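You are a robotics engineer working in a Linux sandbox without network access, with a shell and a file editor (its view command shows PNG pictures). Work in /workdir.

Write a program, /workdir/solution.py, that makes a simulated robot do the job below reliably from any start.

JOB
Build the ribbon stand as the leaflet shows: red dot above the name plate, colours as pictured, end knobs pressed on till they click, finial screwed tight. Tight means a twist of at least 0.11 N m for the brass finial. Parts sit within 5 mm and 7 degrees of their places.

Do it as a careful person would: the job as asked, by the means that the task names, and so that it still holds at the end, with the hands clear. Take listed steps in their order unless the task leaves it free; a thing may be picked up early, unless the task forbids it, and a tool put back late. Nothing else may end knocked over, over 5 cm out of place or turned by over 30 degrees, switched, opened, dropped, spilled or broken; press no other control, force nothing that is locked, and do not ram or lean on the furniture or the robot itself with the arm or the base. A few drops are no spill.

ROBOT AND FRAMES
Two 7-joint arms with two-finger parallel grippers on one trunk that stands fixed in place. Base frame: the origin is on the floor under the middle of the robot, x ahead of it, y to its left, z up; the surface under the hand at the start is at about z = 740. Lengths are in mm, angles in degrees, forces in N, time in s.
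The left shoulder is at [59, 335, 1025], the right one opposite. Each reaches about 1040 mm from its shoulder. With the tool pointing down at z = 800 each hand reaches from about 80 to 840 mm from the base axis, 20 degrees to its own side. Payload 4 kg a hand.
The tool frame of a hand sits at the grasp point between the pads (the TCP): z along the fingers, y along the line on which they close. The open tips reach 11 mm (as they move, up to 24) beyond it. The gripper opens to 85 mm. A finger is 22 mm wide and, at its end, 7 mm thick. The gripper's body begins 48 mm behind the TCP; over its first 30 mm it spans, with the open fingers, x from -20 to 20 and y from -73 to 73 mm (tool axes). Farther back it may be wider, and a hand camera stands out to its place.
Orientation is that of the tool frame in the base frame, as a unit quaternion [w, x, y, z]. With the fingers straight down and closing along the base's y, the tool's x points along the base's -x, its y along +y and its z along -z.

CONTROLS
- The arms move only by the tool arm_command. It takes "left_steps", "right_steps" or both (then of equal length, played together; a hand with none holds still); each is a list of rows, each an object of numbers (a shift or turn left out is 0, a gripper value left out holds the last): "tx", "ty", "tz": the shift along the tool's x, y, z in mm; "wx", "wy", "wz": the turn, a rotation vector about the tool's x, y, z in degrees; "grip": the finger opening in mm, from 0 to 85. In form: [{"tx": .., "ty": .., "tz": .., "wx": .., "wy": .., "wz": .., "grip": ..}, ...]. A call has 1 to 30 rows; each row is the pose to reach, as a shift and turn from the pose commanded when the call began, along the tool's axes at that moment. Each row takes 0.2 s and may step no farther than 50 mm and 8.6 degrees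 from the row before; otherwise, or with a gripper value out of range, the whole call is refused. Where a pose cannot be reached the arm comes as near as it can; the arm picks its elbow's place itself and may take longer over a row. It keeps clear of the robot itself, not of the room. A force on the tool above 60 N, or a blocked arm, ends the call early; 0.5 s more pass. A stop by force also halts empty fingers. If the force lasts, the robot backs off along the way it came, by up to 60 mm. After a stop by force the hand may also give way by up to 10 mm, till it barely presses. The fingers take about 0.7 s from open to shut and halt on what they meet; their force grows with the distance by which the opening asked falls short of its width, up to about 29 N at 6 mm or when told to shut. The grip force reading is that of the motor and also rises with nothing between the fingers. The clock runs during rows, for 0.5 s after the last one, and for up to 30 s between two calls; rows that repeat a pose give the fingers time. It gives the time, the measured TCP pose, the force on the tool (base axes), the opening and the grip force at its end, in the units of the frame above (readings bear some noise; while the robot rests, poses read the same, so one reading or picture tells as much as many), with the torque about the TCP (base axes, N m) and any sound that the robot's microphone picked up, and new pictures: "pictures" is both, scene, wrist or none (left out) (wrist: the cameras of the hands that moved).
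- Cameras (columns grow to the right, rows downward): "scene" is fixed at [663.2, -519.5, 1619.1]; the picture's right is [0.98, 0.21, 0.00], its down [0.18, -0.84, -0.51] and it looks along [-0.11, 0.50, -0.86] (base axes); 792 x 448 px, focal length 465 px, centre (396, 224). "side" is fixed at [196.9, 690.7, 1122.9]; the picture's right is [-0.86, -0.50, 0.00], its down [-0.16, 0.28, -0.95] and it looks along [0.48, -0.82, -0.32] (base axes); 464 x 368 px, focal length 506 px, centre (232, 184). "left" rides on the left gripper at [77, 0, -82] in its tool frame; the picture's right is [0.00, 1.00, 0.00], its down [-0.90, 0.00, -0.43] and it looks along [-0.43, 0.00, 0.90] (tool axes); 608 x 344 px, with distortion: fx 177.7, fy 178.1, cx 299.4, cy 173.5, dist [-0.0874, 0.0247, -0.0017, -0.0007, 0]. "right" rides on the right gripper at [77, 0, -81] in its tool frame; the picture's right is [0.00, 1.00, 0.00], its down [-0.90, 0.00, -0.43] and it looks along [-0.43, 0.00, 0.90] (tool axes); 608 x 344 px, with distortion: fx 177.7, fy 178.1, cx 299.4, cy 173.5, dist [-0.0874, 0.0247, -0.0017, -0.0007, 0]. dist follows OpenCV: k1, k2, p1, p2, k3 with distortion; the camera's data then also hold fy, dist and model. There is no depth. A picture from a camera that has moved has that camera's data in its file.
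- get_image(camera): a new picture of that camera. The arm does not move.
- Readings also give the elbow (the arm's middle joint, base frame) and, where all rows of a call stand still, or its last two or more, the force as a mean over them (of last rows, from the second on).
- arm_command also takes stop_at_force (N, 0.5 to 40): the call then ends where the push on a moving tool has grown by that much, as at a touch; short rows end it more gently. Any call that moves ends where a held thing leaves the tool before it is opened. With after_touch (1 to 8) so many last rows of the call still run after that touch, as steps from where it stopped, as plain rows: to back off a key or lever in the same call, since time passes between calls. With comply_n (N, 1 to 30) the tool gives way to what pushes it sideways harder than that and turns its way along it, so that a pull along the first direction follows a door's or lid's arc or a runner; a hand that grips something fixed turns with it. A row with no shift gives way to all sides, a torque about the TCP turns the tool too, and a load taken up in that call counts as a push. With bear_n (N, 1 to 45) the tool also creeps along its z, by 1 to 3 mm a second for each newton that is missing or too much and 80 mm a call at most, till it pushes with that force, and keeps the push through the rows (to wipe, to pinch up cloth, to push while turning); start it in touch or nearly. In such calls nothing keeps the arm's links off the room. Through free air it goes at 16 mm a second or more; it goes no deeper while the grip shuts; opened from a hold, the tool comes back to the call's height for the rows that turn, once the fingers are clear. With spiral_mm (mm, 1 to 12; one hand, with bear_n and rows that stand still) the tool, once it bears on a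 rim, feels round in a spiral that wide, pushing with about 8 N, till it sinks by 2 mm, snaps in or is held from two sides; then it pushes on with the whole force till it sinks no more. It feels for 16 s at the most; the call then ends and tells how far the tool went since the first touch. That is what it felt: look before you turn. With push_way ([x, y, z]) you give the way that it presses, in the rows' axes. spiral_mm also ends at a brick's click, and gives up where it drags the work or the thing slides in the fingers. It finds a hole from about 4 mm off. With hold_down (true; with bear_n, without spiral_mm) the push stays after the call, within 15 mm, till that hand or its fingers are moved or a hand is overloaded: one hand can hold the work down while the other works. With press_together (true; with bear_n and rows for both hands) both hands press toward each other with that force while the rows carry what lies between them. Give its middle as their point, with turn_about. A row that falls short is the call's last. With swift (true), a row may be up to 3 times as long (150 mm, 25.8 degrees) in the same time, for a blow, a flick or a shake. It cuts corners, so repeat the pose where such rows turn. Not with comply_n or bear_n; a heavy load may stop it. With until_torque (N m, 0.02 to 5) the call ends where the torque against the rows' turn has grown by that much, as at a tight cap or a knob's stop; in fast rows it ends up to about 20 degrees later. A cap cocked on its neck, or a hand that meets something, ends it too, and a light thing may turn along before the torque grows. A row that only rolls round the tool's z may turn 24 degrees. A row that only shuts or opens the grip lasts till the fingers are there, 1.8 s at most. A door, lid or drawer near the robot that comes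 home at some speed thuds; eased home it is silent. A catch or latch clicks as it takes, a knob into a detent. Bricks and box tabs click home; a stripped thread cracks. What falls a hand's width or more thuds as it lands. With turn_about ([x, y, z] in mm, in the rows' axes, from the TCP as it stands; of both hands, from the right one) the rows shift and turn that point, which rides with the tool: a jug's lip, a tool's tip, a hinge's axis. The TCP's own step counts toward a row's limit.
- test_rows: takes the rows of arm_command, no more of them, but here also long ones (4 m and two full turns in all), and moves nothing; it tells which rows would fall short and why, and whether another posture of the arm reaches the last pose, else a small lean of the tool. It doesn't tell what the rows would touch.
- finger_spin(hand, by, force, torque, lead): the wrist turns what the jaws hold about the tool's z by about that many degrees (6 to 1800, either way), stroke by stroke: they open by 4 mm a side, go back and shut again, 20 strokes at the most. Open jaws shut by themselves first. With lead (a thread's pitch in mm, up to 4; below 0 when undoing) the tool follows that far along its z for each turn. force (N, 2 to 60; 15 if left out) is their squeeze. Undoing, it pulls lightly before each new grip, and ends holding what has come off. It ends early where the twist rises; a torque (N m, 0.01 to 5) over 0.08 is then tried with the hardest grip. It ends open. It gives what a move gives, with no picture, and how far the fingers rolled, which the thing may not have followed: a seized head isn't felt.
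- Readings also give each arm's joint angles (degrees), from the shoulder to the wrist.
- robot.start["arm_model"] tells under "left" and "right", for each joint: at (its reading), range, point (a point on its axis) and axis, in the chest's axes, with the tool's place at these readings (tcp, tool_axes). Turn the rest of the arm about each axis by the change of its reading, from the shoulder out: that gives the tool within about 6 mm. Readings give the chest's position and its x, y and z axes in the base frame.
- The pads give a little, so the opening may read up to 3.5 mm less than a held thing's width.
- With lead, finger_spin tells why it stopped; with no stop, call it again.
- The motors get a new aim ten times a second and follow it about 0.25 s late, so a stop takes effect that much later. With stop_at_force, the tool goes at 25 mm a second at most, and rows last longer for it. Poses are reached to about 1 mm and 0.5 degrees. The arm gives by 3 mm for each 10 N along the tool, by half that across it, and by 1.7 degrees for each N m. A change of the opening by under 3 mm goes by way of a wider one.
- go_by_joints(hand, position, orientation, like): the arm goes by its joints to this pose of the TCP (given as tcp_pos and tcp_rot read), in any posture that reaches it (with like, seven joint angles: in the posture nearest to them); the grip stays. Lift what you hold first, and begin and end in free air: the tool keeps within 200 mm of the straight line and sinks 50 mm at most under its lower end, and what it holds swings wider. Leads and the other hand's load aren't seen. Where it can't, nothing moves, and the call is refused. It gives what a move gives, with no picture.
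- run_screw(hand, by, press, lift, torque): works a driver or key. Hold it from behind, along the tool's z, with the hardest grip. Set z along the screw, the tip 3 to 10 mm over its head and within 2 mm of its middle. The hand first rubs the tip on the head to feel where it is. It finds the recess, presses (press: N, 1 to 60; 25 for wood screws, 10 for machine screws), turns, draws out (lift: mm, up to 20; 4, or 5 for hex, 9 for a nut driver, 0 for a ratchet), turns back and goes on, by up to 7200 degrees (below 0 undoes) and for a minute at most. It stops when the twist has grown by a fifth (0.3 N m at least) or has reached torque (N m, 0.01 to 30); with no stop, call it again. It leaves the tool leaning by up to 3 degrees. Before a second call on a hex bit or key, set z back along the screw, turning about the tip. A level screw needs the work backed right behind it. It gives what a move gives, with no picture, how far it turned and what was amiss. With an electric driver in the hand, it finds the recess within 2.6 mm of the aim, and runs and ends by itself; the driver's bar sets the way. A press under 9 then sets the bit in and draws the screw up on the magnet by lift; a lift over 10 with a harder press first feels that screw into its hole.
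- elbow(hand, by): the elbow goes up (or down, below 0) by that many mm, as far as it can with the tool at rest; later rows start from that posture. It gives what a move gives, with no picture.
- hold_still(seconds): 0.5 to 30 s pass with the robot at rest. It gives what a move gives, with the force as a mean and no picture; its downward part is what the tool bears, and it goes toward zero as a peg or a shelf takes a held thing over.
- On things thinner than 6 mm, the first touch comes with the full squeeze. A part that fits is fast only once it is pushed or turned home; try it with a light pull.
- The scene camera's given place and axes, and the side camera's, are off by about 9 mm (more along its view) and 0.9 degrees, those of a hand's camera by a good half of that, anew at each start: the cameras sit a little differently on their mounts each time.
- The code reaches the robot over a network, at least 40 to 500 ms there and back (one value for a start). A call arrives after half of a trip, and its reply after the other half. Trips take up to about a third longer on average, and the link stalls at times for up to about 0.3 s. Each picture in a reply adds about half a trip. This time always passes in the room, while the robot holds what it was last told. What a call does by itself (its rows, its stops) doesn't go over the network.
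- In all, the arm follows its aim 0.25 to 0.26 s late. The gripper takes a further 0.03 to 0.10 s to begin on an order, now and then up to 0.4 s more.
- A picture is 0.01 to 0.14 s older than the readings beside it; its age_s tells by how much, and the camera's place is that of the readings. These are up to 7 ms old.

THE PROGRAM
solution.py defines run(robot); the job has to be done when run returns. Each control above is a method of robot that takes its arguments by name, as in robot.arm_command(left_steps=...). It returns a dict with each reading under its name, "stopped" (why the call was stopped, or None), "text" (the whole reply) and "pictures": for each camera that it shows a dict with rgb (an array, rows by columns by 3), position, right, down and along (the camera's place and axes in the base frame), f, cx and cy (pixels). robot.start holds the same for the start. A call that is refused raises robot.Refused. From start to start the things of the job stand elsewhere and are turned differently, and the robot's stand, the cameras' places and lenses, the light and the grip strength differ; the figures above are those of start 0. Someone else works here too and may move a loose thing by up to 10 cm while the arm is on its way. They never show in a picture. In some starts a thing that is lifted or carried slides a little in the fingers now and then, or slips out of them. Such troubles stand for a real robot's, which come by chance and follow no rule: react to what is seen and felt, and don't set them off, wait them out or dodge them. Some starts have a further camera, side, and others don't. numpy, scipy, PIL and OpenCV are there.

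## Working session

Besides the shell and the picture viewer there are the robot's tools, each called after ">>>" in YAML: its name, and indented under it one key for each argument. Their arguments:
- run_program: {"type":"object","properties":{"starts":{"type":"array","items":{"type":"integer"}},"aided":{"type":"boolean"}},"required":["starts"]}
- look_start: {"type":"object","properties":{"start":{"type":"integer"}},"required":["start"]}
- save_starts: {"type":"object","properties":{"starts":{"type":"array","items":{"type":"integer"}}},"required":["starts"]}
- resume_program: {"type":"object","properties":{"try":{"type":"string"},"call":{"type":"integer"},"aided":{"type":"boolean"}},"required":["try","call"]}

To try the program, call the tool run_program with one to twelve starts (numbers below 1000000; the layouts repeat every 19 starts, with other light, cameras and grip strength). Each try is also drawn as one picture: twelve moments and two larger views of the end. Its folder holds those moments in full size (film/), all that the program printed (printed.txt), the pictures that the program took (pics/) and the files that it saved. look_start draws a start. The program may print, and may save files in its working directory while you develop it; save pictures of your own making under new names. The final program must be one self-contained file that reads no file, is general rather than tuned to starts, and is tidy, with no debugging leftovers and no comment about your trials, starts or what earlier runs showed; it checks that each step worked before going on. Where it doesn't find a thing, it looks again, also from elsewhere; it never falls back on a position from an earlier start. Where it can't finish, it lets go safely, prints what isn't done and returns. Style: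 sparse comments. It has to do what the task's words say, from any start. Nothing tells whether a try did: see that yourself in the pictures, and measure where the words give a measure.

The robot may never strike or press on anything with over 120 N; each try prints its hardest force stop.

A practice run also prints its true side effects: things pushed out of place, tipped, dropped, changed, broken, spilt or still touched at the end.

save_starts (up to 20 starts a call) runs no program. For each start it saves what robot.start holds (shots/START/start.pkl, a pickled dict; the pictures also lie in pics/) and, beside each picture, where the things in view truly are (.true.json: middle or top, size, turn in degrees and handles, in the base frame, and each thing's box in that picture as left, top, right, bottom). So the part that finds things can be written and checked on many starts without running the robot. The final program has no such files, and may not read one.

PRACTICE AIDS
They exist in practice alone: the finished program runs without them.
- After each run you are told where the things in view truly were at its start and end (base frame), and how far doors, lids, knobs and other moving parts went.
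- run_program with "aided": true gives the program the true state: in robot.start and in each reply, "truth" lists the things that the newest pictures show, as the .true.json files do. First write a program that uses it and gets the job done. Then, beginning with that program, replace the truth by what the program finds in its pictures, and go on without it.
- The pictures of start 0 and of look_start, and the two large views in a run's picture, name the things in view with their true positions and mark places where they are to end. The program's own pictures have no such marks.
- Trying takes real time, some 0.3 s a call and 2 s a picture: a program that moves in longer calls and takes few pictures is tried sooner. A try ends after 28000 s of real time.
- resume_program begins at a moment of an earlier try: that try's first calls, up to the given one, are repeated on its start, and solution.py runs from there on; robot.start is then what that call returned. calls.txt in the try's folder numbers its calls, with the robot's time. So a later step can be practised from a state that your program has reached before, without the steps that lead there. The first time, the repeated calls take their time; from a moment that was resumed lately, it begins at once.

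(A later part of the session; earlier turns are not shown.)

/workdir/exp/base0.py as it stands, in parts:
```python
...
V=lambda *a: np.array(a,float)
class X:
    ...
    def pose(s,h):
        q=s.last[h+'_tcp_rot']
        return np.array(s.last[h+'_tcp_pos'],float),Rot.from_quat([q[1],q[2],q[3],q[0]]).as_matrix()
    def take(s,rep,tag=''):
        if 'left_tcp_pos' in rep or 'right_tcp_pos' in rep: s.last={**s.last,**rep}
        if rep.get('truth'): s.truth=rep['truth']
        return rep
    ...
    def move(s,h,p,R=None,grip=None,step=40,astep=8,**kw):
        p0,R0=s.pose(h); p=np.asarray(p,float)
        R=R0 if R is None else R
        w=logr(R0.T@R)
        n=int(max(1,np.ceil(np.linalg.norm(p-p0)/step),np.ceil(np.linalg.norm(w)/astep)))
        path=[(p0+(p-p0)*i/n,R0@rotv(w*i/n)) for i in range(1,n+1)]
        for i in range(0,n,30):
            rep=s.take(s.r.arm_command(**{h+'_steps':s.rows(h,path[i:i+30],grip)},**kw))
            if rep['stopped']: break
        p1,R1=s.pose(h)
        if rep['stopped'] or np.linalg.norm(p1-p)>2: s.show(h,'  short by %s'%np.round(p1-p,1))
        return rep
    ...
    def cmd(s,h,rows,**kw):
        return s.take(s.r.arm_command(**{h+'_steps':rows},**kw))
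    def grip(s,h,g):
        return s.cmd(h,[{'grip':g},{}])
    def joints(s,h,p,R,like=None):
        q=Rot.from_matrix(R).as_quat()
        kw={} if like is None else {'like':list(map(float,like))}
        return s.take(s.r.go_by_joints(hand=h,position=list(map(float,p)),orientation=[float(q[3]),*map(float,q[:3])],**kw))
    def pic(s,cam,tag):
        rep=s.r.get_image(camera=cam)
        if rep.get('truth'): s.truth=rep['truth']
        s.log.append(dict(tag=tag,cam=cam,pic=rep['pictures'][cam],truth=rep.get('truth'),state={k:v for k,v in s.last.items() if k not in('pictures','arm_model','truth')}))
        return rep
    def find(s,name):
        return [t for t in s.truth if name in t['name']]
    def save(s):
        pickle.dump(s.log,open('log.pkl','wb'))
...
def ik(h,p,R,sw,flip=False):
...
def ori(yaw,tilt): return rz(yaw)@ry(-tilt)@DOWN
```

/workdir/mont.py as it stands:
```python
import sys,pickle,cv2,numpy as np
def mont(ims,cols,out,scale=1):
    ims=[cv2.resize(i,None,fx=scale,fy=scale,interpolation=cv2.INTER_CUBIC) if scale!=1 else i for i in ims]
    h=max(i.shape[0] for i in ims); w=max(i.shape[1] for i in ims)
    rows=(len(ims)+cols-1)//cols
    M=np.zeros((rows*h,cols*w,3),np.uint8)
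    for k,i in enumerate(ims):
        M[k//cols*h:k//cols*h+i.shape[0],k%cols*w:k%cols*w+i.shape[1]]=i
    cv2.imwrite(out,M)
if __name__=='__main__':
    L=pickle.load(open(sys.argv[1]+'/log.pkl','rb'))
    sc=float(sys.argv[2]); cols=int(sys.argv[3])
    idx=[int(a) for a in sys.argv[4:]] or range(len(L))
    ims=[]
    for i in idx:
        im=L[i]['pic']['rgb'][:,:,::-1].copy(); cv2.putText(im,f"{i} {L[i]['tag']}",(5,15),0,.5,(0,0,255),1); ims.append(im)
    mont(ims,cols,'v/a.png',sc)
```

View /workdir/v/a.png

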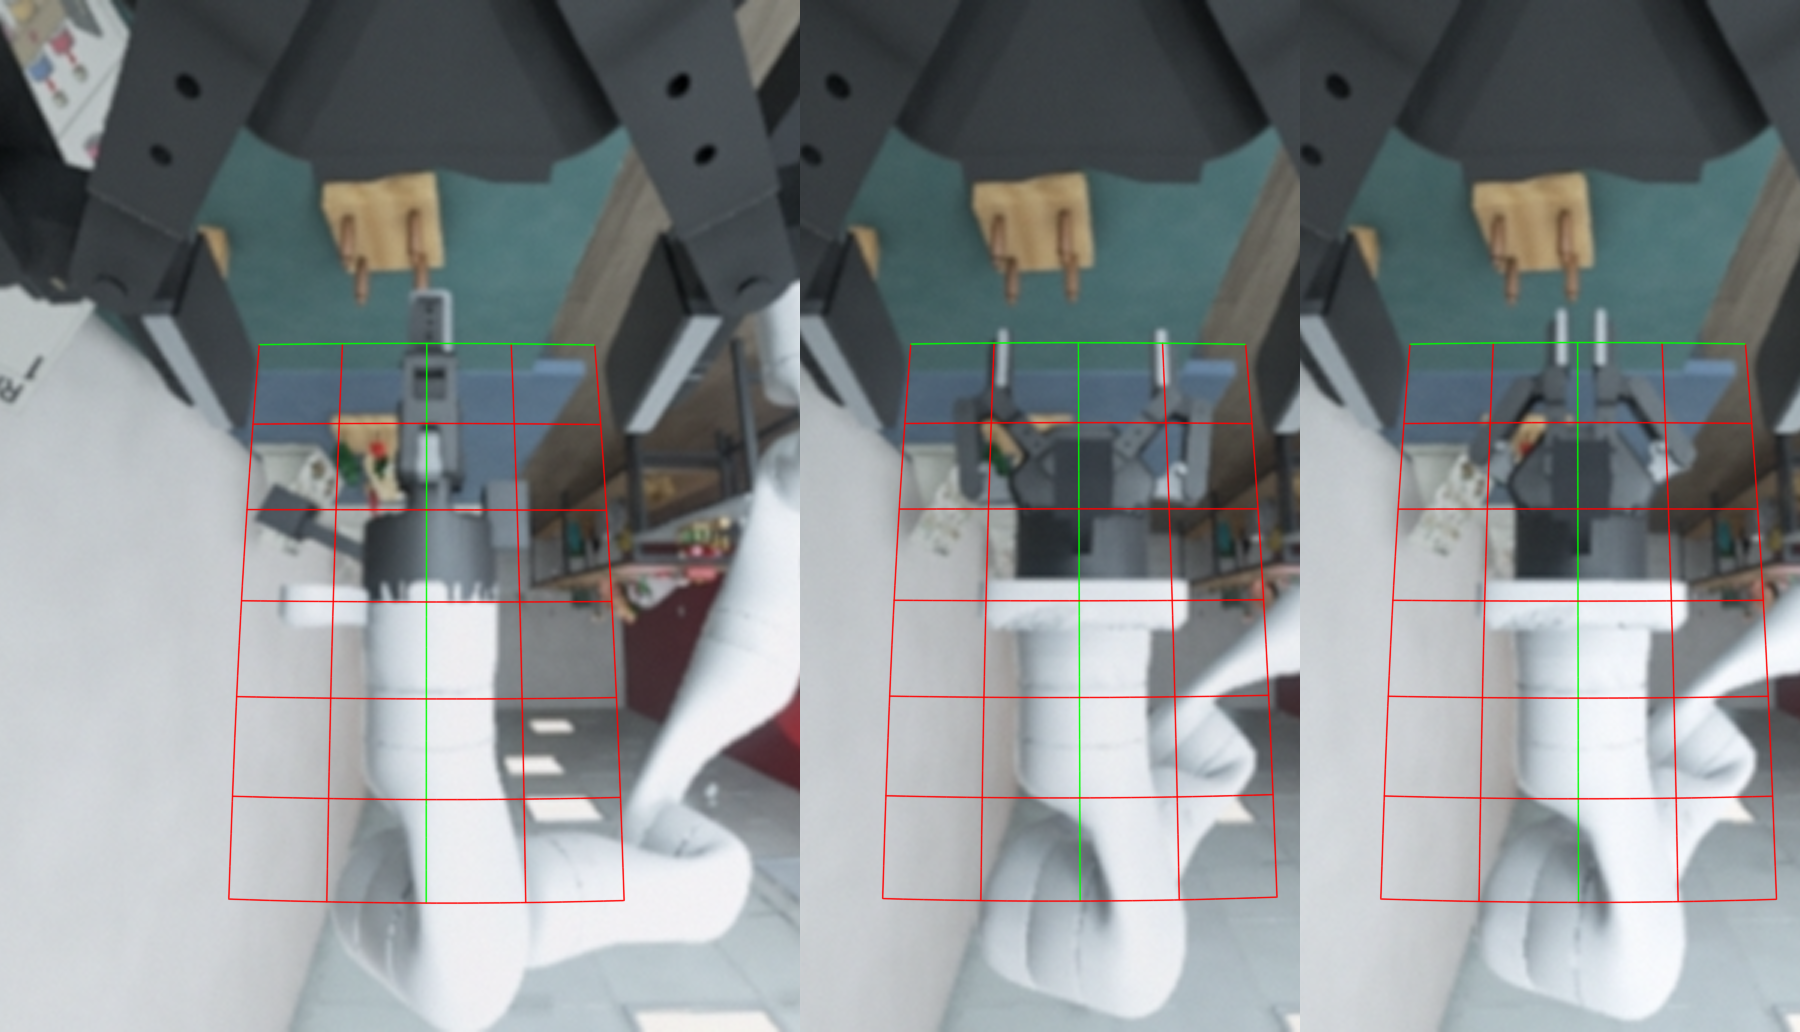

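```bash
cd /workdir; cat >> exp/base0.py <<'EOF'
def go(x,h,p,R,sw=15):
    p=np.asarray(p,float); return x.joints(h,p,R,ik(h,p,R,sw))
def tr(x,n,near=None):
    L=x.find(n)
    t=L[0] if near is None else min(L,key=lambda t:np.linalg.norm(np.array(t['centre'])-near))
    return np.array(t['centre']),t
def brief(x,h,tag):
    l=x.last
    ex=[s for s in l['text'].split('\n') if not s.startswith(('left_','right_','clock','chest')) and 'allow a turn' not in s]
    print(tag,l['clock'],l[h+'_tcp_pos'],'F',l[h+'_contact_force'],'T',l[h+'_torque'],'w',l[h+'_grip_width'],l[h+'_grasp_force'],l.get('stopped') or '',ex or '')
def tt(x,n,near=None):
    c,t=tr(x,n,near); print('   TRUE',{k:v for k,v in t.items() if k!='size'})
def fine(x,h,p,R=None):
    x.move(h,p,R,step=15)
    for i in range(2):
        if np.linalg.norm(x.pose(h)[0]-p)>.5: x.move(h,p,R,step=.4)
EOF
cat > exp/e3.py <<'EOF'
def run(robot):
    x=X(robot); h='left'
    try:
        c,t=tr(x,'foot'); R=ori(t['yaw']+180,0)
        go(x,h,[c[0],c[1],1060],R); x.pic(h,'foot'); 
        x.move(h,[c[0],c[1],860]); x.pic(h,'foot'); c,t=tr(x,'foot'); tt(x,'foot');R=ori(t['yaw']+180,0)
        fine(x,h,V(c[0],c[1],815),R); x.pic(h,'foot'); fine(x,h,V(c[0],c[1],778),R)
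        x.grip(h,0); brief(x,h,'grip foot')
        x.move(h,V(c[0],c[1],790),step=4); x.cmd(h,[{}]*3); brief(x,h,'lifted'); tt(x,'foot')
        R=ori(90,0); x.move(h,V(560,30,790),R,step=10,astep=4); x.pic(h,'footheld')
        x.move(h,V(560,30,778),R,step=2); brief(x,h,'down'); x.grip(h,85); tt(x,'foot')
        x.move(h,V(560,30,1060))
        c,t=tr(x,'post'); R=ori(t['yaw']+180,0)
        go(x,h,[c[0],c[1],1060],R); x.pic(h,'post'); c,t=tr(x,'post'); tt(x,'post')
        fine(x,h,V(c[0],c[1],980),R); x.pic(h,'post')
        fine(x,h,V(c[0],c[1],925),R); x.pic(h,'post'); x.grip(h,0); brief(x,h,'grip post')
        x.move(h,V(c[0],c[1],1030),step=15); x.cmd(h,[{}]*3); brief(x,h,'lifted'); x.pic(h,'postheld'); tt(x,'post')
        c,t=tr(x,'foot'); R=ori(t['yaw']+180,0)
        x.move(h,V(c[0],c[1],1030),R,step=15,astep=4); fine(x,h,V(c[0],c[1],975),R); tt(x,'post');tt(x,'foot')
        go(x,'right',[560,-250,1000],ori(-90,-50))
        x.move('right',[560,-70,830],ori(-90,-70)); x.pic('right','postover')
        for i in range(8):
            x.move(h,x.pose(h)[0]-V(0,0,6),step=1.5,stop_at_force=10); brief(x,h,'ins'); tt(x,'post')
            if x.last['stopped']: break
        for f in (10,20,35):
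            x.cmd(h,[{}]*6,bear_n=f); brief(x,h,'bear%d'%f); tt(x,'post')
        print([k for k in x.last])
        x.cmd(h,[{'tz':-i} for i in range(2,18,2)]+[{'tz':-16}]*2); brief(x,h,'pull'); tt(x,'post'); tt(x,'foot')
        x.cmd(h,[{}]*10,bear_n=20); brief(x,h,'bear'); x.cmd(h,[{'tz':-3},{'tz':-6}]);brief(x,h,'relax')
        x.grip(h,85); x.move(h,V(c[0],c[1],1050)); x.pic(h,'built'); tt(x,'post'); tt(x,'foot')
        x.move(h,V(480,250,1050))
        x.pic('right','built'); x.move('right',[560,-40,900],ori(-90,-75)); x.pic('right','built')
        x.move('right',[560,-250,1000],ori(-90,-50))
        h='right'; f,t=tr(x,'post'); x.pic('scene','s'); c,t=tr(x,'finial'); R=ori(-90,0)
        x.move(h,[c[0],c[1],900],R); x.pic(h,'fin'); c,t=tr(x,'finial')
        fine(x,h,V(c[0],c[1],800),R); fine(x,h,V(c[0],c[1],770),R); x.grip(h,0); brief(x,h,'grip fin')
        x.move(h,V(c[0],c[1],1040),step=20); x.cmd(h,[{}]*3); brief(x,h,'lifted'); x.pic(h,'finheld'); tt(x,'finial')
        x.move(h,V(f[0],f[1],1040),step=20); fine(x,h,V(f[0],f[1],1010),R)
        go(x,'left',[420,200,1080],ori(-45,70)); brief(x,'left','look')
        x.move('left',V(f[0]-50,f[1]+50,1030),ori(-45,80)); x.pic('left','finover'); tt(x,'finial')
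    finally:
        x.save()
EOF
cat exp/base0.py exp/e3.py > solution.py
```

```text
(no output)
```

>>> run_program:
  starts: [9]
  aided: true

```text
start 9: the program ran to its end; ended at 129 s after 81 calls; force stops 0; side effects: ribbon finial is still touched; picture: runs/004_start9/film.png
truly, at the start (base frame, mm): iron foot middle [562.0, 80.0, 761.0], turned -103.0 degrees; wooden post middle [417.0, 177.0, 848.0], turned -131.0 degrees; spool arm middle [500.0, 324.0, 789.0], turned -99.0 degrees; small red ribbon spool middle [406.0, -84.0, 755.0], turned 161.0 degrees; spool arm middle [489.0, 255.0, 789.0], turned -99.0 degrees; small gold ribbon spool middle [611.0, -119.0, 755.0], turned 173.0 degrees; spool arm middle [569.0, 313.0, 789.0], turned -99.0 degrees; small blue ribbon spool middle [382.0, -191.0, 755.0], turned -138.0 degrees; spool arm middle [558.0, 244.0, 789.0], turned -99.0 degrees; small pink ribbon spool middle [702.0, -300.0, 755.0], turned -43.0 degrees; brass finial middle [547.0, -247.0, 758.0], turned 170.0 degrees; end knob middle [649.0, 251.0, 750.0], turned 22.0 degrees; end knob middle [380.0, -7.0, 750.0], turned 43.0 degrees; end knob middle [611.0, -50.0, 750.0], turned -49.0 degrees; end knob middle [517.0, -102.0, 750.0], turned -143.0 degrees; arm holder middle [529.0, 284.0, 755.0], turned -99.0 degrees
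truly, at the end (base frame, mm): iron foot middle [560.0, 29.0, 761.0], turned -90.0 degrees; wooden post middle [560.0, 29.0, 860.0], turned -90.0 degrees; spool arm middle [500.0, 324.0, 789.0], turned -99.0 degrees; small red ribbon spool middle [406.0, -84.0, 755.0], turned 161.0 degrees; spool arm middle [489.0, 255.0, 789.0], turned -99.0 degrees; small gold ribbon spool middle [611.0, -119.0, 755.0], turned 173.0 degrees; spool arm middle [569.0, 313.0, 789.0], turned -99.0 degrees; small blue ribbon spool middle [382.0, -191.0, 755.0], turned -138.0 degrees; spool arm middle [558.0, 244.0, 789.0], turned -99.0 degrees; small pink ribbon spool middle [702.0, -300.0, 755.0], turned -43.0 degrees; brass finial middle [560.0, 29.0, 998.0], turned 170.0 degrees; end knob middle [649.0, 251.0, 750.0], turned 22.0 degrees; end knob middle [380.0, -7.0, 750.0], turned 43.0 degrees; end knob middle [612.0, -60.0, 750.0], turned -55.0 degrees; end knob middle [517.0, -102.0, 750.0], turned -143.0 degrees; ribbon stand leaflet middle [782.0, 1.0, 873.0], turned -93.0 degrees
, 29.0, 860.0], 'yaw': -90.0, 'tilt': 0, 'foot_top_z': [752.0, 968.0]}
   TRUE {'name': 'iron foot', 'centre': [560.0, 29.0, 761.0], 'yaw': -90.0, 'tilt': 0, 'foot_top_z': [740.0, 782.0]}
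bear 85.9 [560.7, 28.5, 930.3] F [-2.5, 0.9, 18.4] T [-0.19, 0.25, 0.11] w 27.9 44.2  
relax 87.0 [560.6, 28.6, 930.3] F [-0.9, 0.4, 8.5] T [-0.21, 0.04, 0.05] w 27.9 43.4  
  short by [ 0.3 -0.3 -7.8] t 90.9 left [560.3, 29.7, 1042.2] F [-0.3, -0.1, -1.1] T [0.02, -0.01, 0.0] w 84.8 0.1 q [19.4, 42.3, -29.1, 49.3, 18.9, 91.8, 49.3] stop None
     ["left joints allow a turn about the tool's z of: [140.0, -240.0]"]
   TRUE {'name': 'wooden post', 'centre': [560.0, 29.0, 860.0], 'yaw': -90.0, 'tilt': 0, 'foot_top_z': [752.0, 968.0]}
   TRUE {'name': 'iron foot', 'centre': [560.0, 29.0, 761.0], 'yaw': -90.0, 'tilt': 0, 'foot_top_z': [740.0, 782.0]}
  short by [-0.1 -0.7  2.1] t 93.8 left [479.9, 249.3, 1052.1] F [0.1, -1.2, 0.4] T [-0.01, -0.02, -0.01] w 84.8 0.0 q [-11.4, 19.4, -31.2, 84.9, 10.1, 78.4, 69.9] stop None
     ["left joints allow a turn about the tool's z of: [150.0, -260.0]"]
  short by [ 1.2 -2.2  0.6] t 99.9 right [548.2, -249.2, 900.6] F [-0.2, -1.0, -0.2] T [0.0, -0.01, -0.04] w 85.3 0.1 q [5.2, 33.1, -6.1, 89.4, 3.6, 57.4, 77.4] stop None
     ["right joints allow a turn about the tool's z of: [310.0, -140.0]"]
grip fin 110.5 [547.2, -247.1, 770.3] F [0.2, 0.1, 0.5] T [-0.03, -0.02, -0.01] w 29.1 44.3  
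lifted 115.3 [547.6, -245.7, 1039.5] F [0.0, -0.1, -0.8] T [0.0, 0.04, -0.04] w 29.1 43.6  
   TRUE {'name': 'brass finial', 'centre': [548.0, -246.0, 1027.0], 'yaw': 170.0, 'tilt': 0, 'foot_top_z': [1009.0, 1045.0]}
  short by [-0.1  0.2 -2.1] t 119.1 right [559.9, 29.2, 1037.9] F [-0.3, 0.6, -1.1] T [0.04, 0.03, 0.02] w 29.1 43.5 q [32.9, 46.1, -8.4, 38.7, 6.1, 95.2, 52.1] stop None
     ["right joints allow a turn about the tool's z of: [240.0, -130.0]"]
look 127.6 [420.4, 199.3, 1079.6] F [0.1, 0.7, 0.4] T [0.0, 0.01, -0.02] w 84.8 0.0  
  short by [-83.1 113.6  48. ] t 129.1 left [426.9, 192.6, 1078.0] F [-0.8, 0.8, 0.9] T [0.01, 0.0, -0.02] w 84.8 0.1 q [-97.8, 16.9, -86.1, 144.8, -99.7, 42.1, -30.8] stop None
     ['left hand out of reach, approached as far as the arm can: row 1 (row 1: joint 4 at its end (1 is at the shoulder); short by 29.0 mm and 2.0 degrees)', "left joints allow a turn about the tool's z of: [210.0, -210.0]"]
   TRUE {'name': 'brass finial', 'centre': [560.0, 29.0, 998.0], 'yaw': 170.0, 'tilt': 1, 'foot_top_z': [979.0, 1016.0]}
```

```bash
cd /workdir; d=$(ls -d runs/* | tail -1); grep -v "allow a turn" $d/printed.txt | cut -c1-330 | head -40; tail -1 $d/calls.txt
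```

```text
   TRUE {'name': 'iron foot', 'centre': [562.0, 80.0, 761.0], 'yaw': -103.0, 'tilt': 0, 'foot_top_z': [740.0, 782.0]}
grip foot 18.1 [562.0, 80.7, 777.8] F [0.9, -0.6, 4.7] T [0.39, 0.17, -0.06] w 43.4 43.6  
  short by [-1.1  0.4 -7.9] t 19.6 left [560.9, 80.4, 782.1] F [-0.1, 0.1, -16.3] T [0.01, -0.01, -0.04] w 43.1 43.3 q [17.3, 51.4, -16.9, 80.1, 17.1, 51.2, 64.1] stop None
lifted 20.9 [560.9, 80.2, 782.6] F [-1.2, 0.1, -16.7] T [-0.01, -0.04, 0.0] w 43.1 43.7  
   TRUE {'name': 'iron foot', 'centre': [561.0, 80.0, 766.0], 'yaw': -103.0, 'tilt': 0, 'foot_top_z': [744.0, 787.0]}
  short by [1.1 0.1 8. ] t 23.6 left [561.1, 30.1, 798.0] F [-0.8, 0.2, -17.3] T [-0.03, 0.01, -0.01] w 43.1 43.3 q [23.6, 52.3, -13.9, 73.6, 13.1, 55.9, 50.2] stop None
down 26.8 [559.8, 29.7, 778.1] F [0.9, -0.4, -17.3] T [0.02, 0.0, 0.02] w 43.1 43.3  
   TRUE {'name': 'iron foot', 'centre': [560.0, 30.0, 761.0], 'yaw': -90.0, 'tilt': 0, 'foot_top_z': [740.0, 782.0]}
  short by [-2.2  0.9 -1. ] t 31.4 left [557.8, 30.9, 1059.0] F [0.3, -0.8, 0.8] T [0.03, 0.04, -0.01] w 85.3 0.1 q [24.5, 39.7, -16.2, 48.1, 10.5, 92.7, 53.6] stop None
   TRUE {'name': 'wooden post', 'centre': [417.0, 177.0, 848.0], 'yaw': -131.0, 'tilt': 0, 'foot_top_z': [740.0, 956.0]}
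grip post 45.4 [417.3, 177.5, 925.4] F [-0.5, -0.8, 0.1] T [0.01, 0.02, -0.04] w 27.9 43.9  
lifted 48.8 [416.5, 176.8, 1030.3] F [0.5, 0.4, -1.4] T [0.03, 0.01, 0.01] w 27.9 43.8  
   TRUE {'name': 'wooden post', 'centre': [416.0, 176.0, 953.0], 'yaw': -131.0, 'tilt': 0, 'foot_top_z': [845.0, 1061.0]}
  short by [ 0.  -1.6 -1.8] t 52.5 left [560.0, 28.4, 1028.2] F [0.7, -0.1, -2.9] T [0.01, 0.02, 0.01] w 27.9 43.4 q [19.2, 42.7, -29.9, 51.4, 20.0, 89.8, 48.2] stop None
   TRUE {'name': 'wooden post', 'centre': [560.0, 30.0, 897.0], 'yaw': -90.0, 'tilt': 0, 'foot_top_z': [789.0, 1005.0]}
   TRUE {'name': 'iron foot', 'centre': [560.0, 30.0, 761.0], 'yaw': -90.0, 'tilt': 0, 'foot_top_z': [740.0, 782.0]}
ins 64.4 [559.8, 30.1, 968.1] F [0.3, -0.3, -1.5] T [-0.02, -0.01, 0.01] w 27.9 43.5  
   TRUE {'name': 'wooden post', 'centre': [560.0, 30.0, 891.0], 'yaw': -90.0, 'tilt': 0, 'foot_top_z': [783.0, 999.0]}
ins 65.9 [559.6, 29.7, 963.7] F [-0.8, 0.3, 0.1] T [0.04, 0.07, -0.02] w 27.9 43.9  
   TRUE {'name': 'wooden post', 'centre': [560.0, 30.0, 886.0], 'yaw': -90.0, 'tilt': 0, 'foot_top_z': [778.0, 994.0]}
ins 67.4 [559.9, 29.6, 956.6] F [-1.1, 0.5, -0.7] T [-0.03, 0.19, 0.02] w 27.9 43.5  
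   TRUE {'name': 'wooden post', 'centre': [560.0, 30.0, 880.0], 'yaw': -90.0, 'tilt': 0, 'foot_top_z': [771.0, 988.0]}
ins 68.9 [559.7, 29.9, 950.2] F [-1.2, -0.4, -1.1] T [-0.05, 0.06, 0.0] w 27.9 43.6  
   TRUE {'name': 'wooden post', 'centre': [560.0, 30.0, 873.0], 'yaw': -90.0, 'tilt': 0, 'foot_top_z': [765.0, 981.0]}
ins 70.4 [559.8, 30.1, 944.5] F [-1.1, -0.1, -1.5] T [0.0, 0.03, -0.02] w 27.9 43.9  
   TRUE {'name': 'wooden post', 'centre': [560.0, 30.0, 867.0], 'yaw': -90.0, 'tilt': 0, 'foot_top_z': [759.0, 975.0]}
ins 71.9 [559.7, 29.9, 938.4] F [1.3, 0.6, -2.0] T [-0.01, 0.05, 0.02] w 27.9 44.2  
   TRUE {'name': 'wooden post', 'centre': [560.0, 30.0, 861.0], 'yaw': -90.0, 'tilt': 0, 'foot_top_z': [753.0, 969.0]}
  short by [ 0.1 -0.2  5. ] t 73.4 left [559.8, 29.7, 937.4] F [-1.2, 1.0, 6.1] T [0.06, 0.23, 0.0] w 27.9 44.3 q [17.5, 45.4, -28.9, 63.7, 20.9, 75.8, 46.2] stop None
ins 73.4 [559.8, 29.7, 937.4] F [-1.2, 1.0, 6.1] T [0.06, 0.23, 0.0] w 27.9 44.3  
   TRUE {'name': 'wooden post', 'centre': [560.0, 30.0, 860.0], 'yaw': -90.0, 'tilt': 0, 'foot_top_z': [752.0, 968.0]}
  short by [ 0.5 -0.3  5.9] t 74.9 left [560.3, 29.4, 937.3] F [-2.7, 2.7, 14.7] T [0.17, 0.28, 0.06] w 27.9 44.1 q [17.6, 45.4, -28.8, 63.7, 21.0, 75.6, 46.0] stop None
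ins 74.9 [560.3, 29.4, 937.3] F [-2.7, 2.7, 14.7] T [0.17, 0.28, 0.06] w 27.9 44.1  
   TRUE {'name': 'wooden post', 'centre': [560.0, 29.0, 860.0], 'yaw': -90.0, 'tilt': 0, 'foot_top_z': [752.0, 968.0]}
bear10 76.8 [560.7, 29.7, 937.4] F [-1.8, 1.2, 9.5] T [0.08, 0.19, 0.06] w 27.9 44.0  
   TRUE {'name': 'wooden post', 'centre': [561.0, 29.0, 860.0], 'yaw': -90.0, 'tilt': 0, 'foot_top_z': [752.0, 968.0]}
bear20 78.7 [560.6, 29.5, 937.4] F [-3.3, 2.0, 18.5] T [0.13, 0.26, 0.08] w 27.9 43.9  
   TRUE {'name': 'wooden post', 'centre': [561.0, 29.0, 860.0], 'yaw': -90.0, 'tilt': 0, 'foot_top_z': [752.0, 968.0]}
bear35 80.5 [561.1, 28.2, 930.3] F [-4.6, 3.6, 28.4] T [-0.01, 0.47, 0.04] w 27.9 43.6  
   TRUE {'name': 'wooden post', 'centre': [561.0, 29.0, 860.0], 'yaw': -90.0, 'tilt': 0, 'foot_top_z': [752.0, 968.0]}
81 129.3 s get_image
```

```bash
cd /workdir; d=$(ls -d runs/* | tail -1); grep -v "allow a turn" $d/printed.txt | cut -c1-330 | sed -n 41,44p; python3 mont.py $d 1.3 2 2 3 6 8 9 11 13 14
```

```text
pull 83.2 [560.8, 28.3, 930.4] F [-1.0, -0.1, 5.7] T [-0.2, 0.04, 0.07] w 27.9 43.3  
   TRUE {'name': 'wooden post', 'centre': [561.0, 29.0, 860.0], 'yaw': -90.0, 'tilt': 0, 'foot_top_z': [752.0, 968.0]}
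   TRUE {'name': 'iron foot', 'centre': [560.0, 29.0, 761.0], 'yaw': -90.0, 'tilt': 0, 'foot_top_z': [740.0, 782.0]}
bear 85.9 [560.7, 28.5, 930.3] F [-2.5, 0.9, 18.4] T [-0.19, 0.25, 0.11] w 27.9 44.2  
```

View /workdir/v/a.png

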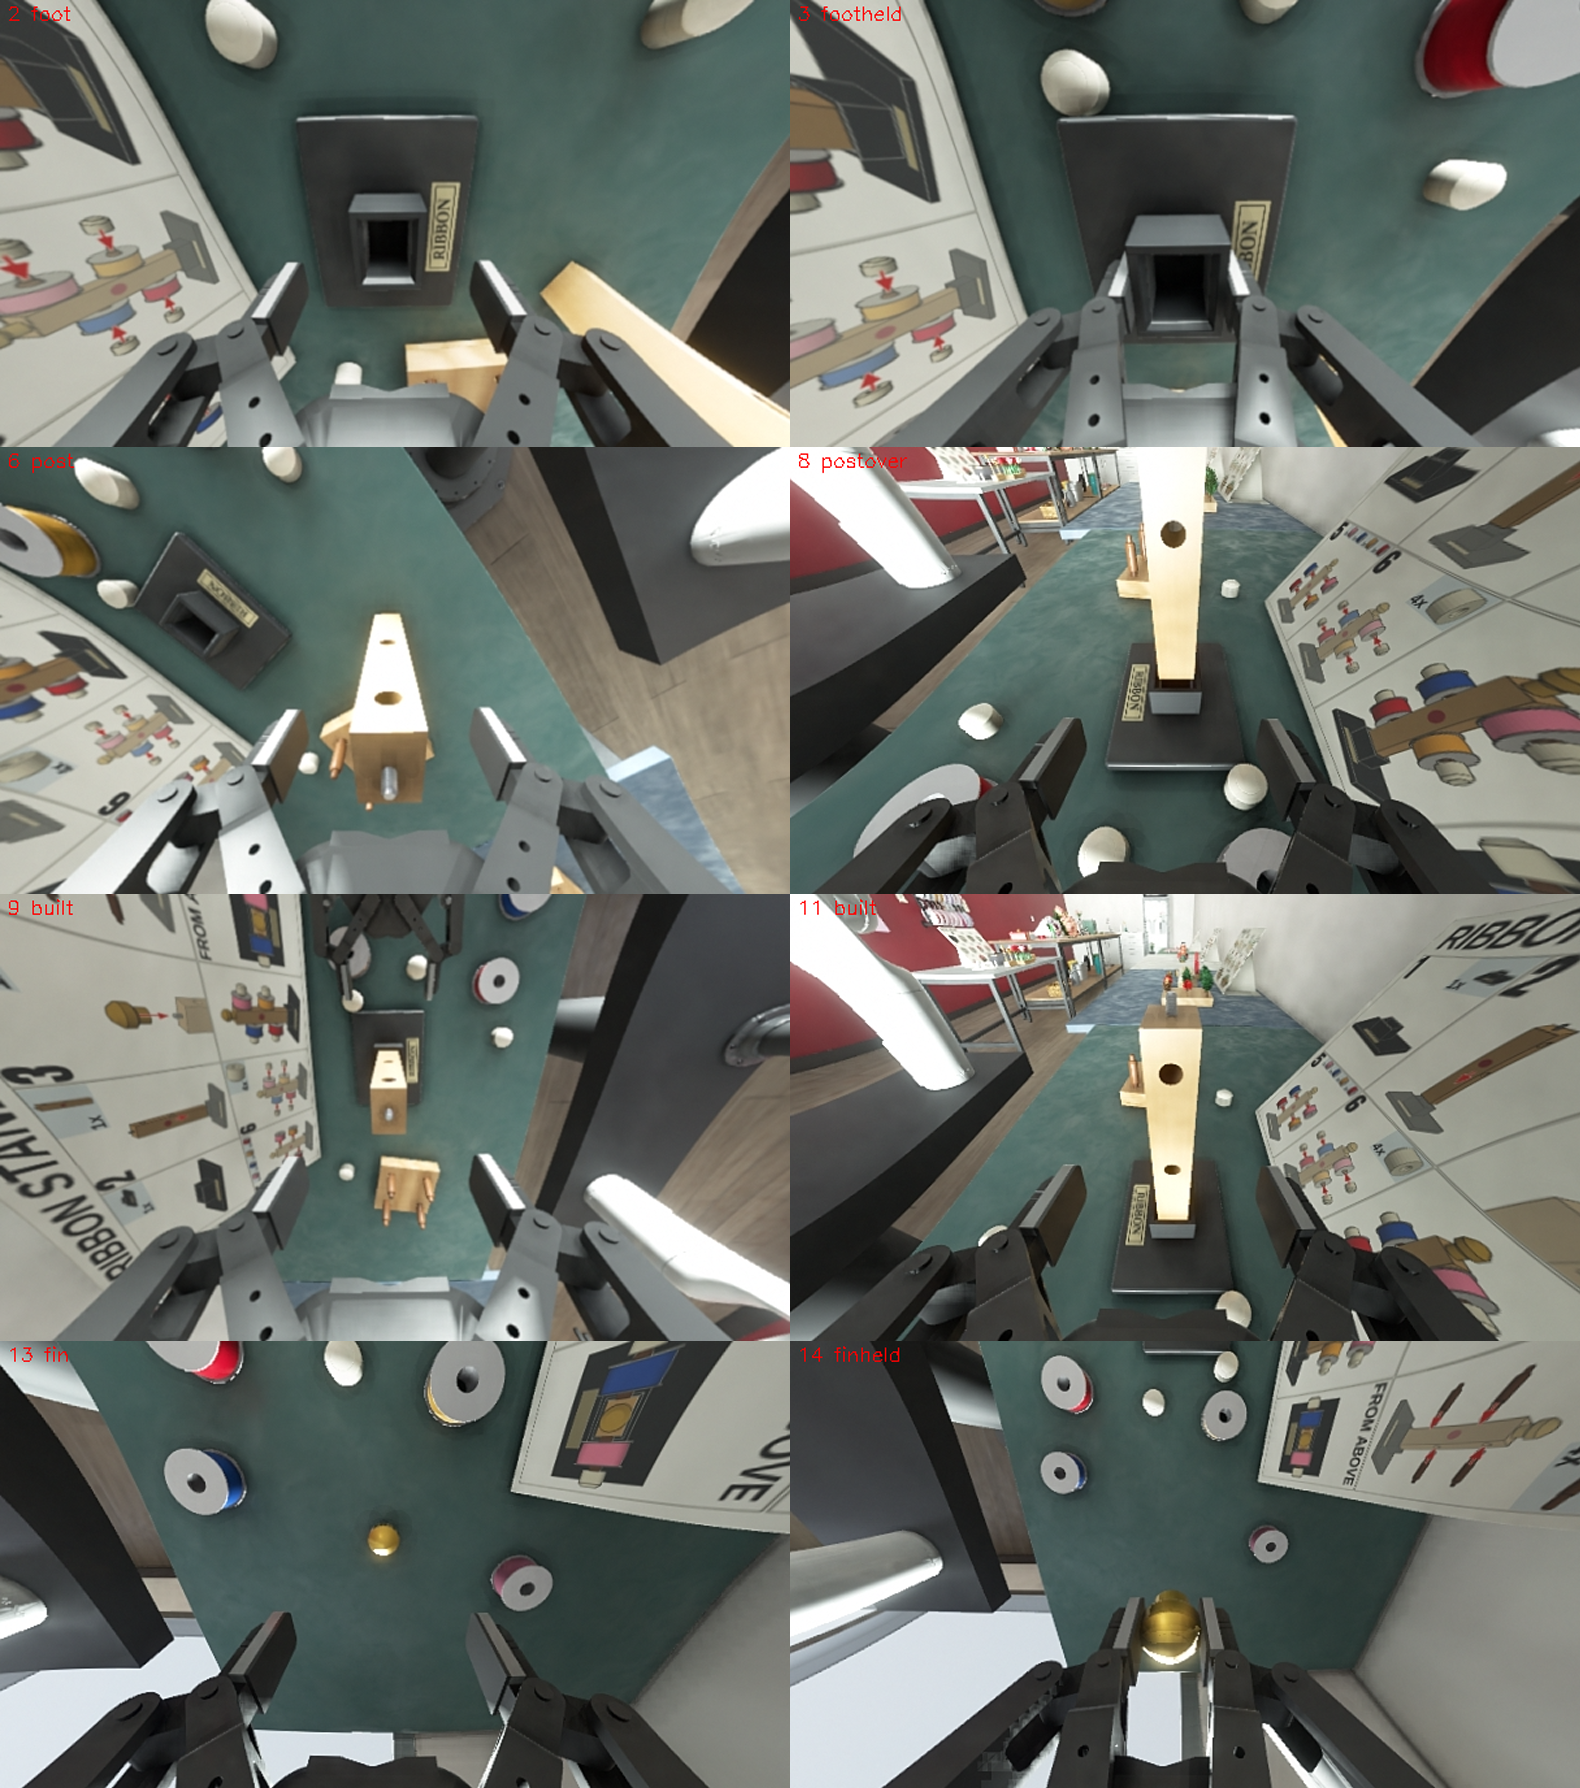

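```bash
cd /workdir; sed -i "s/if rep\['stopped'\] or np.linalg.norm(p1-p)>2: s.show/if rep['stopped'] or np.linalg.norm(p1-p)>12: s.show/" exp/base0.py; cat > exp/e4.py <<'EOF'
def run(robot):
    x=X(robot); h='right'
    try:
        x.take(robot.hold_still(seconds=.5))
        go(x,'left',[560,200,1080],ori(90,-80)); x.move('left',V(560,100,920),ori(90,-90)); x.pic('left','finover')
        for i in range(6):
            x.cmd(h,[{'tz':1},{'tz':2},{'tz':3},{'tz':3},{'tz':3}]); brief(x,h,'dn'); tt(x,'finial')
            if x.last[h+'_contact_force'][2]>3: break
        x.cmd(h,[{}]*6,bear_n=6); brief(x,h,'bear'); tt(x,'finial'); x.pic('left','fin')
        for i in range(6):
            x.take(robot.finger_spin(hand=h,by=360,force=20,torque=0.2,lead=2)); brief(x,h,'spin'); tt(x,'finial'); tt(x,'post')
            if 'twist' in x.last['text'] or 'tight' in x.last['text']: break
        x.pic('left','fin'); print({k:v for k,v in x.last.items() if not k.startswith(('left_','right_','pict','truth','text','arm_m'))})
        x.grip(h,85); x.move(h,x.pose(h)[0]+V(0,0,70)); x.pic('left','fin')
    finally:
        x.save()
EOF
cat exp/base0.py exp/e4.py > solution.py
```

```text
(no output)
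```

>>> resume_program:
  try: "runs/004_start9"
  call: 81
  aided: true

```text
start 9: the program ran to its end; ended at 347 s after 22 calls; force stops 0; side effects: none; picture: runs/005_start9/film.png
truly, at the start (base frame, mm): iron foot middle [562.0, 80.0, 761.0], turned -103.0 degrees; wooden post middle [417.0, 177.0, 848.0], turned -131.0 degrees; spool arm middle [500.0, 324.0, 789.0], turned -99.0 degrees; small red ribbon spool middle [406.0, -84.0, 755.0], turned 161.0 degrees; spool arm middle [489.0, 255.0, 789.0], turned -99.0 degrees; small gold ribbon spool middle [611.0, -119.0, 755.0], turned 173.0 degrees; spool arm middle [569.0, 313.0, 789.0], turned -99.0 degrees; small blue ribbon spool middle [382.0, -191.0, 755.0], turned -138.0 degrees; spool arm middle [558.0, 244.0, 789.0], turned -99.0 degrees; small pink ribbon spool middle [702.0, -300.0, 755.0], turned -43.0 degrees; brass finial middle [547.0, -247.0, 758.0], turned 170.0 degrees; end knob middle [649.0, 251.0, 750.0], turned 22.0 degrees; end knob middle [380.0, -7.0, 750.0], turned 43.0 degrees; end knob middle [611.0, -50.0, 750.0], turned -49.0 degrees; end knob middle [517.0, -102.0, 750.0], turned -143.0 degrees; arm holder middle [529.0, 284.0, 755.0], turned -99.0 degrees
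truly, at the end (base frame, mm): iron foot middle [560.0, 29.0, 761.0], turned -90.0 degrees; wooden post middle [560.0, 29.0, 860.0], turned -90.0 degrees; spool arm middle [500.0, 324.0, 789.0], turned -99.0 degrees; small red ribbon spool middle [406.0, -84.0, 755.0], turned 161.0 degrees; spool arm middle [489.0, 255.0, 789.0], turned -99.0 degrees; small gold ribbon spool middle [611.0, -119.0, 755.0], turned 173.0 degrees; spool arm middle [569.0, 313.0, 789.0], turned -99.0 degrees; small blue ribbon spool middle [382.0, -191.0, 755.0], turned -138.0 degrees; spool arm middle [558.0, 244.0, 789.0], turned -99.0 degrees; small pink ribbon spool middle [702.0, -300.0, 755.0], turned -43.0 degrees; brass finial middle [560.0, 29.0, 975.0], turned 170.0 degrees; end knob middle [649.0, 251.0, 750.0], turned 22.0 degrees; end knob middle [380.0, -7.0, 750.0], turned 43.0 degrees; end knob middle [612.0, -60.0, 750.0], turned -55.0 degrees; end knob middle [517.0, -102.0, 750.0], turned -143.0 degrees; arm holder middle [529.0, 284.0, 755.0], turned -99.0 degrees
30.0, 980.0], 'yaw': 170.0, 'tilt': 0, 'foot_top_z': [962.0, 998.0]}
   TRUE {'name': 'wooden post', 'centre': [560.0, 30.0, 860.0], 'yaw': -91.0, 'tilt': 0, 'foot_top_z': [752.0, 968.0]}
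spin 209.5 [559.3, 29.4, 992.3] F [-0.5, -0.2, 1.2] T [0.0, 0.03, -0.02] w 43.9 0.1  ['fingers rolled: 360.0', 'strokes: 3']
   TRUE {'name': 'brass finial', 'centre': [560.0, 29.0, 979.0], 'yaw': 170.0, 'tilt': 0, 'foot_top_z': [961.0, 997.0]}
   TRUE {'name': 'wooden post', 'centre': [560.0, 29.0, 860.0], 'yaw': -91.0, 'tilt': 0, 'foot_top_z': [752.0, 968.0]}
spin 241.2 [559.4, 29.3, 992.4] F [0.5, -0.2, 0.3] T [0.03, 0.0, 0.01] w 43.9 0.0  ['fingers rolled: 360.0', 'strokes: 3']
   TRUE {'name': 'brass finial', 'centre': [560.0, 29.0, 978.0], 'yaw': 170.0, 'tilt': 0, 'foot_top_z': [960.0, 996.0]}
   TRUE {'name': 'wooden post', 'centre': [560.0, 29.0, 860.0], 'yaw': -91.0, 'tilt': 0, 'foot_top_z': [752.0, 968.0]}
spin 272.9 [558.4, 30.6, 992.1] F [0.1, -0.3, -0.9] T [0.01, 0.0, 0.01] w 43.9 0.0  ['fingers rolled: 360.0', 'strokes: 3']
   TRUE {'name': 'brass finial', 'centre': [560.0, 30.0, 977.0], 'yaw': 170.0, 'tilt': 0, 'foot_top_z': [959.0, 995.0]}
   TRUE {'name': 'wooden post', 'centre': [560.0, 30.0, 860.0], 'yaw': -91.0, 'tilt': 0, 'foot_top_z': [752.0, 968.0]}
spin 304.3 [558.2, 30.5, 991.3] F [0.5, -0.1, 0.0] T [-0.04, -0.01, -0.03] w 43.9 0.0  ['fingers rolled: 360.0', 'strokes: 3']
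   TRUE {'name': 'brass finial', 'centre': [560.0, 30.0, 976.0], 'yaw': 170.0, 'tilt': 0, 'foot_top_z': [958.0, 994.0]}
   TRUE {'name': 'wooden post', 'centre': [560.0, 30.0, 860.0], 'yaw': -91.0, 'tilt': 0, 'foot_top_z': [752.0, 968.0]}
spin 343.9 [557.8, 30.2, 990.4] F [-0.1, 0.1, 0.0] T [0.02, -0.03, -0.04] w 43.1 0.0 the twist at the wrist rose to the torque asked for ['fingers rolled: 324.0', 'strokes: 4', 'stopped: the twist at the wrist rose to the torque asked for']
   TRUE {'name': 'brass finial', 'centre': [560.0, 29.0, 975.0], 'yaw': 170.0, 'tilt': 0, 'foot_top_z': [957.0, 993.0]}
   TRUE {'name': 'wooden post', 'centre': [560.0, 29.0, 860.0], 'yaw': -90.0, 'tilt': 0, 'foot_top_z': [752.0, 968.0]}
{'stopped': 'the twist at the wrist rose to the torque asked for', 'clock': 343.9, 'chest position': [-0.0, -0.0, 1024.9], 'chest axes': [[1.0, 0.0, 0.0], [0.0, 1.0, 0.0], [0.0, 0.0, 1.0]], 'taken': '', "left joints allow a turn about the tool's z of": [110.0, -330.0], "right joints allow a turn about the tool's z of": [250.0, -140.0], 'fingers rolled': 324.0, 'strokes': 4}
```

```bash
cd /workdir; d=$(ls -d runs/* | tail -1); grep -v "allow a turn" $d/printed.txt | cut -c1-430 | head -22; tail -1 $d/calls.txt
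```

```text
dn 144.5 [560.2, 28.9, 1007.2] F [-0.8, 0.1, -0.3] T [-0.01, -0.01, 0.02] w 29.2 44.0  
   TRUE {'name': 'brass finial', 'centre': [560.0, 29.0, 995.0], 'yaw': 170.0, 'tilt': 1, 'foot_top_z': [977.0, 1013.0]}
dn 146.2 [560.3, 29.2, 1004.1] F [0.1, 1.1, -0.3] T [0.01, 0.0, -0.01] w 29.2 43.8  
   TRUE {'name': 'brass finial', 'centre': [560.0, 29.0, 992.0], 'yaw': 170.0, 'tilt': 1, 'foot_top_z': [974.0, 1010.0]}
dn 147.9 [559.8, 28.7, 1000.9] F [0.9, 0.2, -1.8] T [0.0, -0.03, 0.02] w 29.2 43.7  
   TRUE {'name': 'brass finial', 'centre': [560.0, 28.0, 989.0], 'yaw': 170.0, 'tilt': 1, 'foot_top_z': [971.0, 1007.0]}
dn 149.6 [560.0, 28.9, 998.1] F [0.0, 0.7, -0.3] T [0.02, -0.03, 0.01] w 29.2 43.6  
   TRUE {'name': 'brass finial', 'centre': [560.0, 28.0, 986.0], 'yaw': 169.0, 'tilt': 1, 'foot_top_z': [968.0, 1004.0]}
dn 151.3 [560.2, 29.1, 994.4] F [0.9, -0.2, -1.1] T [-0.02, 0.02, -0.02] w 29.2 43.4  
   TRUE {'name': 'brass finial', 'centre': [560.0, 29.0, 982.0], 'yaw': 169.0, 'tilt': 1, 'foot_top_z': [964.0, 1001.0]}
dn 153.0 [560.3, 29.2, 993.4] F [-0.5, 0.9, 2.1] T [0.0, -0.02, -0.03] w 29.2 43.9  
   TRUE {'name': 'brass finial', 'centre': [560.0, 29.0, 981.0], 'yaw': 169.0, 'tilt': 0, 'foot_top_z': [963.0, 999.0]}
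bear 154.9 [560.2, 29.3, 993.4] F [0.0, 0.2, 5.1] T [0.0, 0.0, 0.01] w 29.2 43.8  
   TRUE {'name': 'brass finial', 'centre': [560.0, 29.0, 981.0], 'yaw': 169.0, 'tilt': 0, 'foot_top_z': [963.0, 999.0]}
spin 177.8 [559.5, 28.5, 992.6] F [0.9, 0.2, 0.6] T [0.01, 0.01, 0.0] w 43.9 0.0  ['fingers rolled: 360.0', 'strokes: 3']
   TRUE {'name': 'brass finial', 'centre': [560.0, 30.0, 980.0], 'yaw': 170.0, 'tilt': 0, 'foot_top_z': [962.0, 998.0]}
   TRUE {'name': 'wooden post', 'centre': [560.0, 30.0, 860.0], 'yaw': -91.0, 'tilt': 0, 'foot_top_z': [752.0, 968.0]}
spin 209.5 [559.3, 29.4, 992.3] F [-0.5, -0.2, 1.2] T [0.0, 0.03, -0.02] w 43.9 0.1  ['fingers rolled: 360.0', 'strokes: 3']
   TRUE {'name': 'brass finial', 'centre': [560.0, 29.0, 979.0], 'yaw': 170.0, 'tilt': 0, 'foot_top_z': [961.0, 997.0]}
   TRUE {'name': 'wooden post', 'centre': [560.0, 29.0, 860.0], 'yaw': -91.0, 'tilt': 0, 'foot_top_z': [752.0, 968.0]}
spin 241.2 [559.4, 29.3, 992.4] F [0.5, -0.2, 0.3] T [0.03, 0.0, 0.01] w 43.9 0.0  ['fingers rolled: 360.0', 'strokes: 3']
   TRUE {'name': 'brass finial', 'centre': [560.0, 29.0, 978.0], 'yaw': 170.0, 'tilt': 0, 'foot_top_z': [960.0, 996.0]}
103 347.0 s get_image
```

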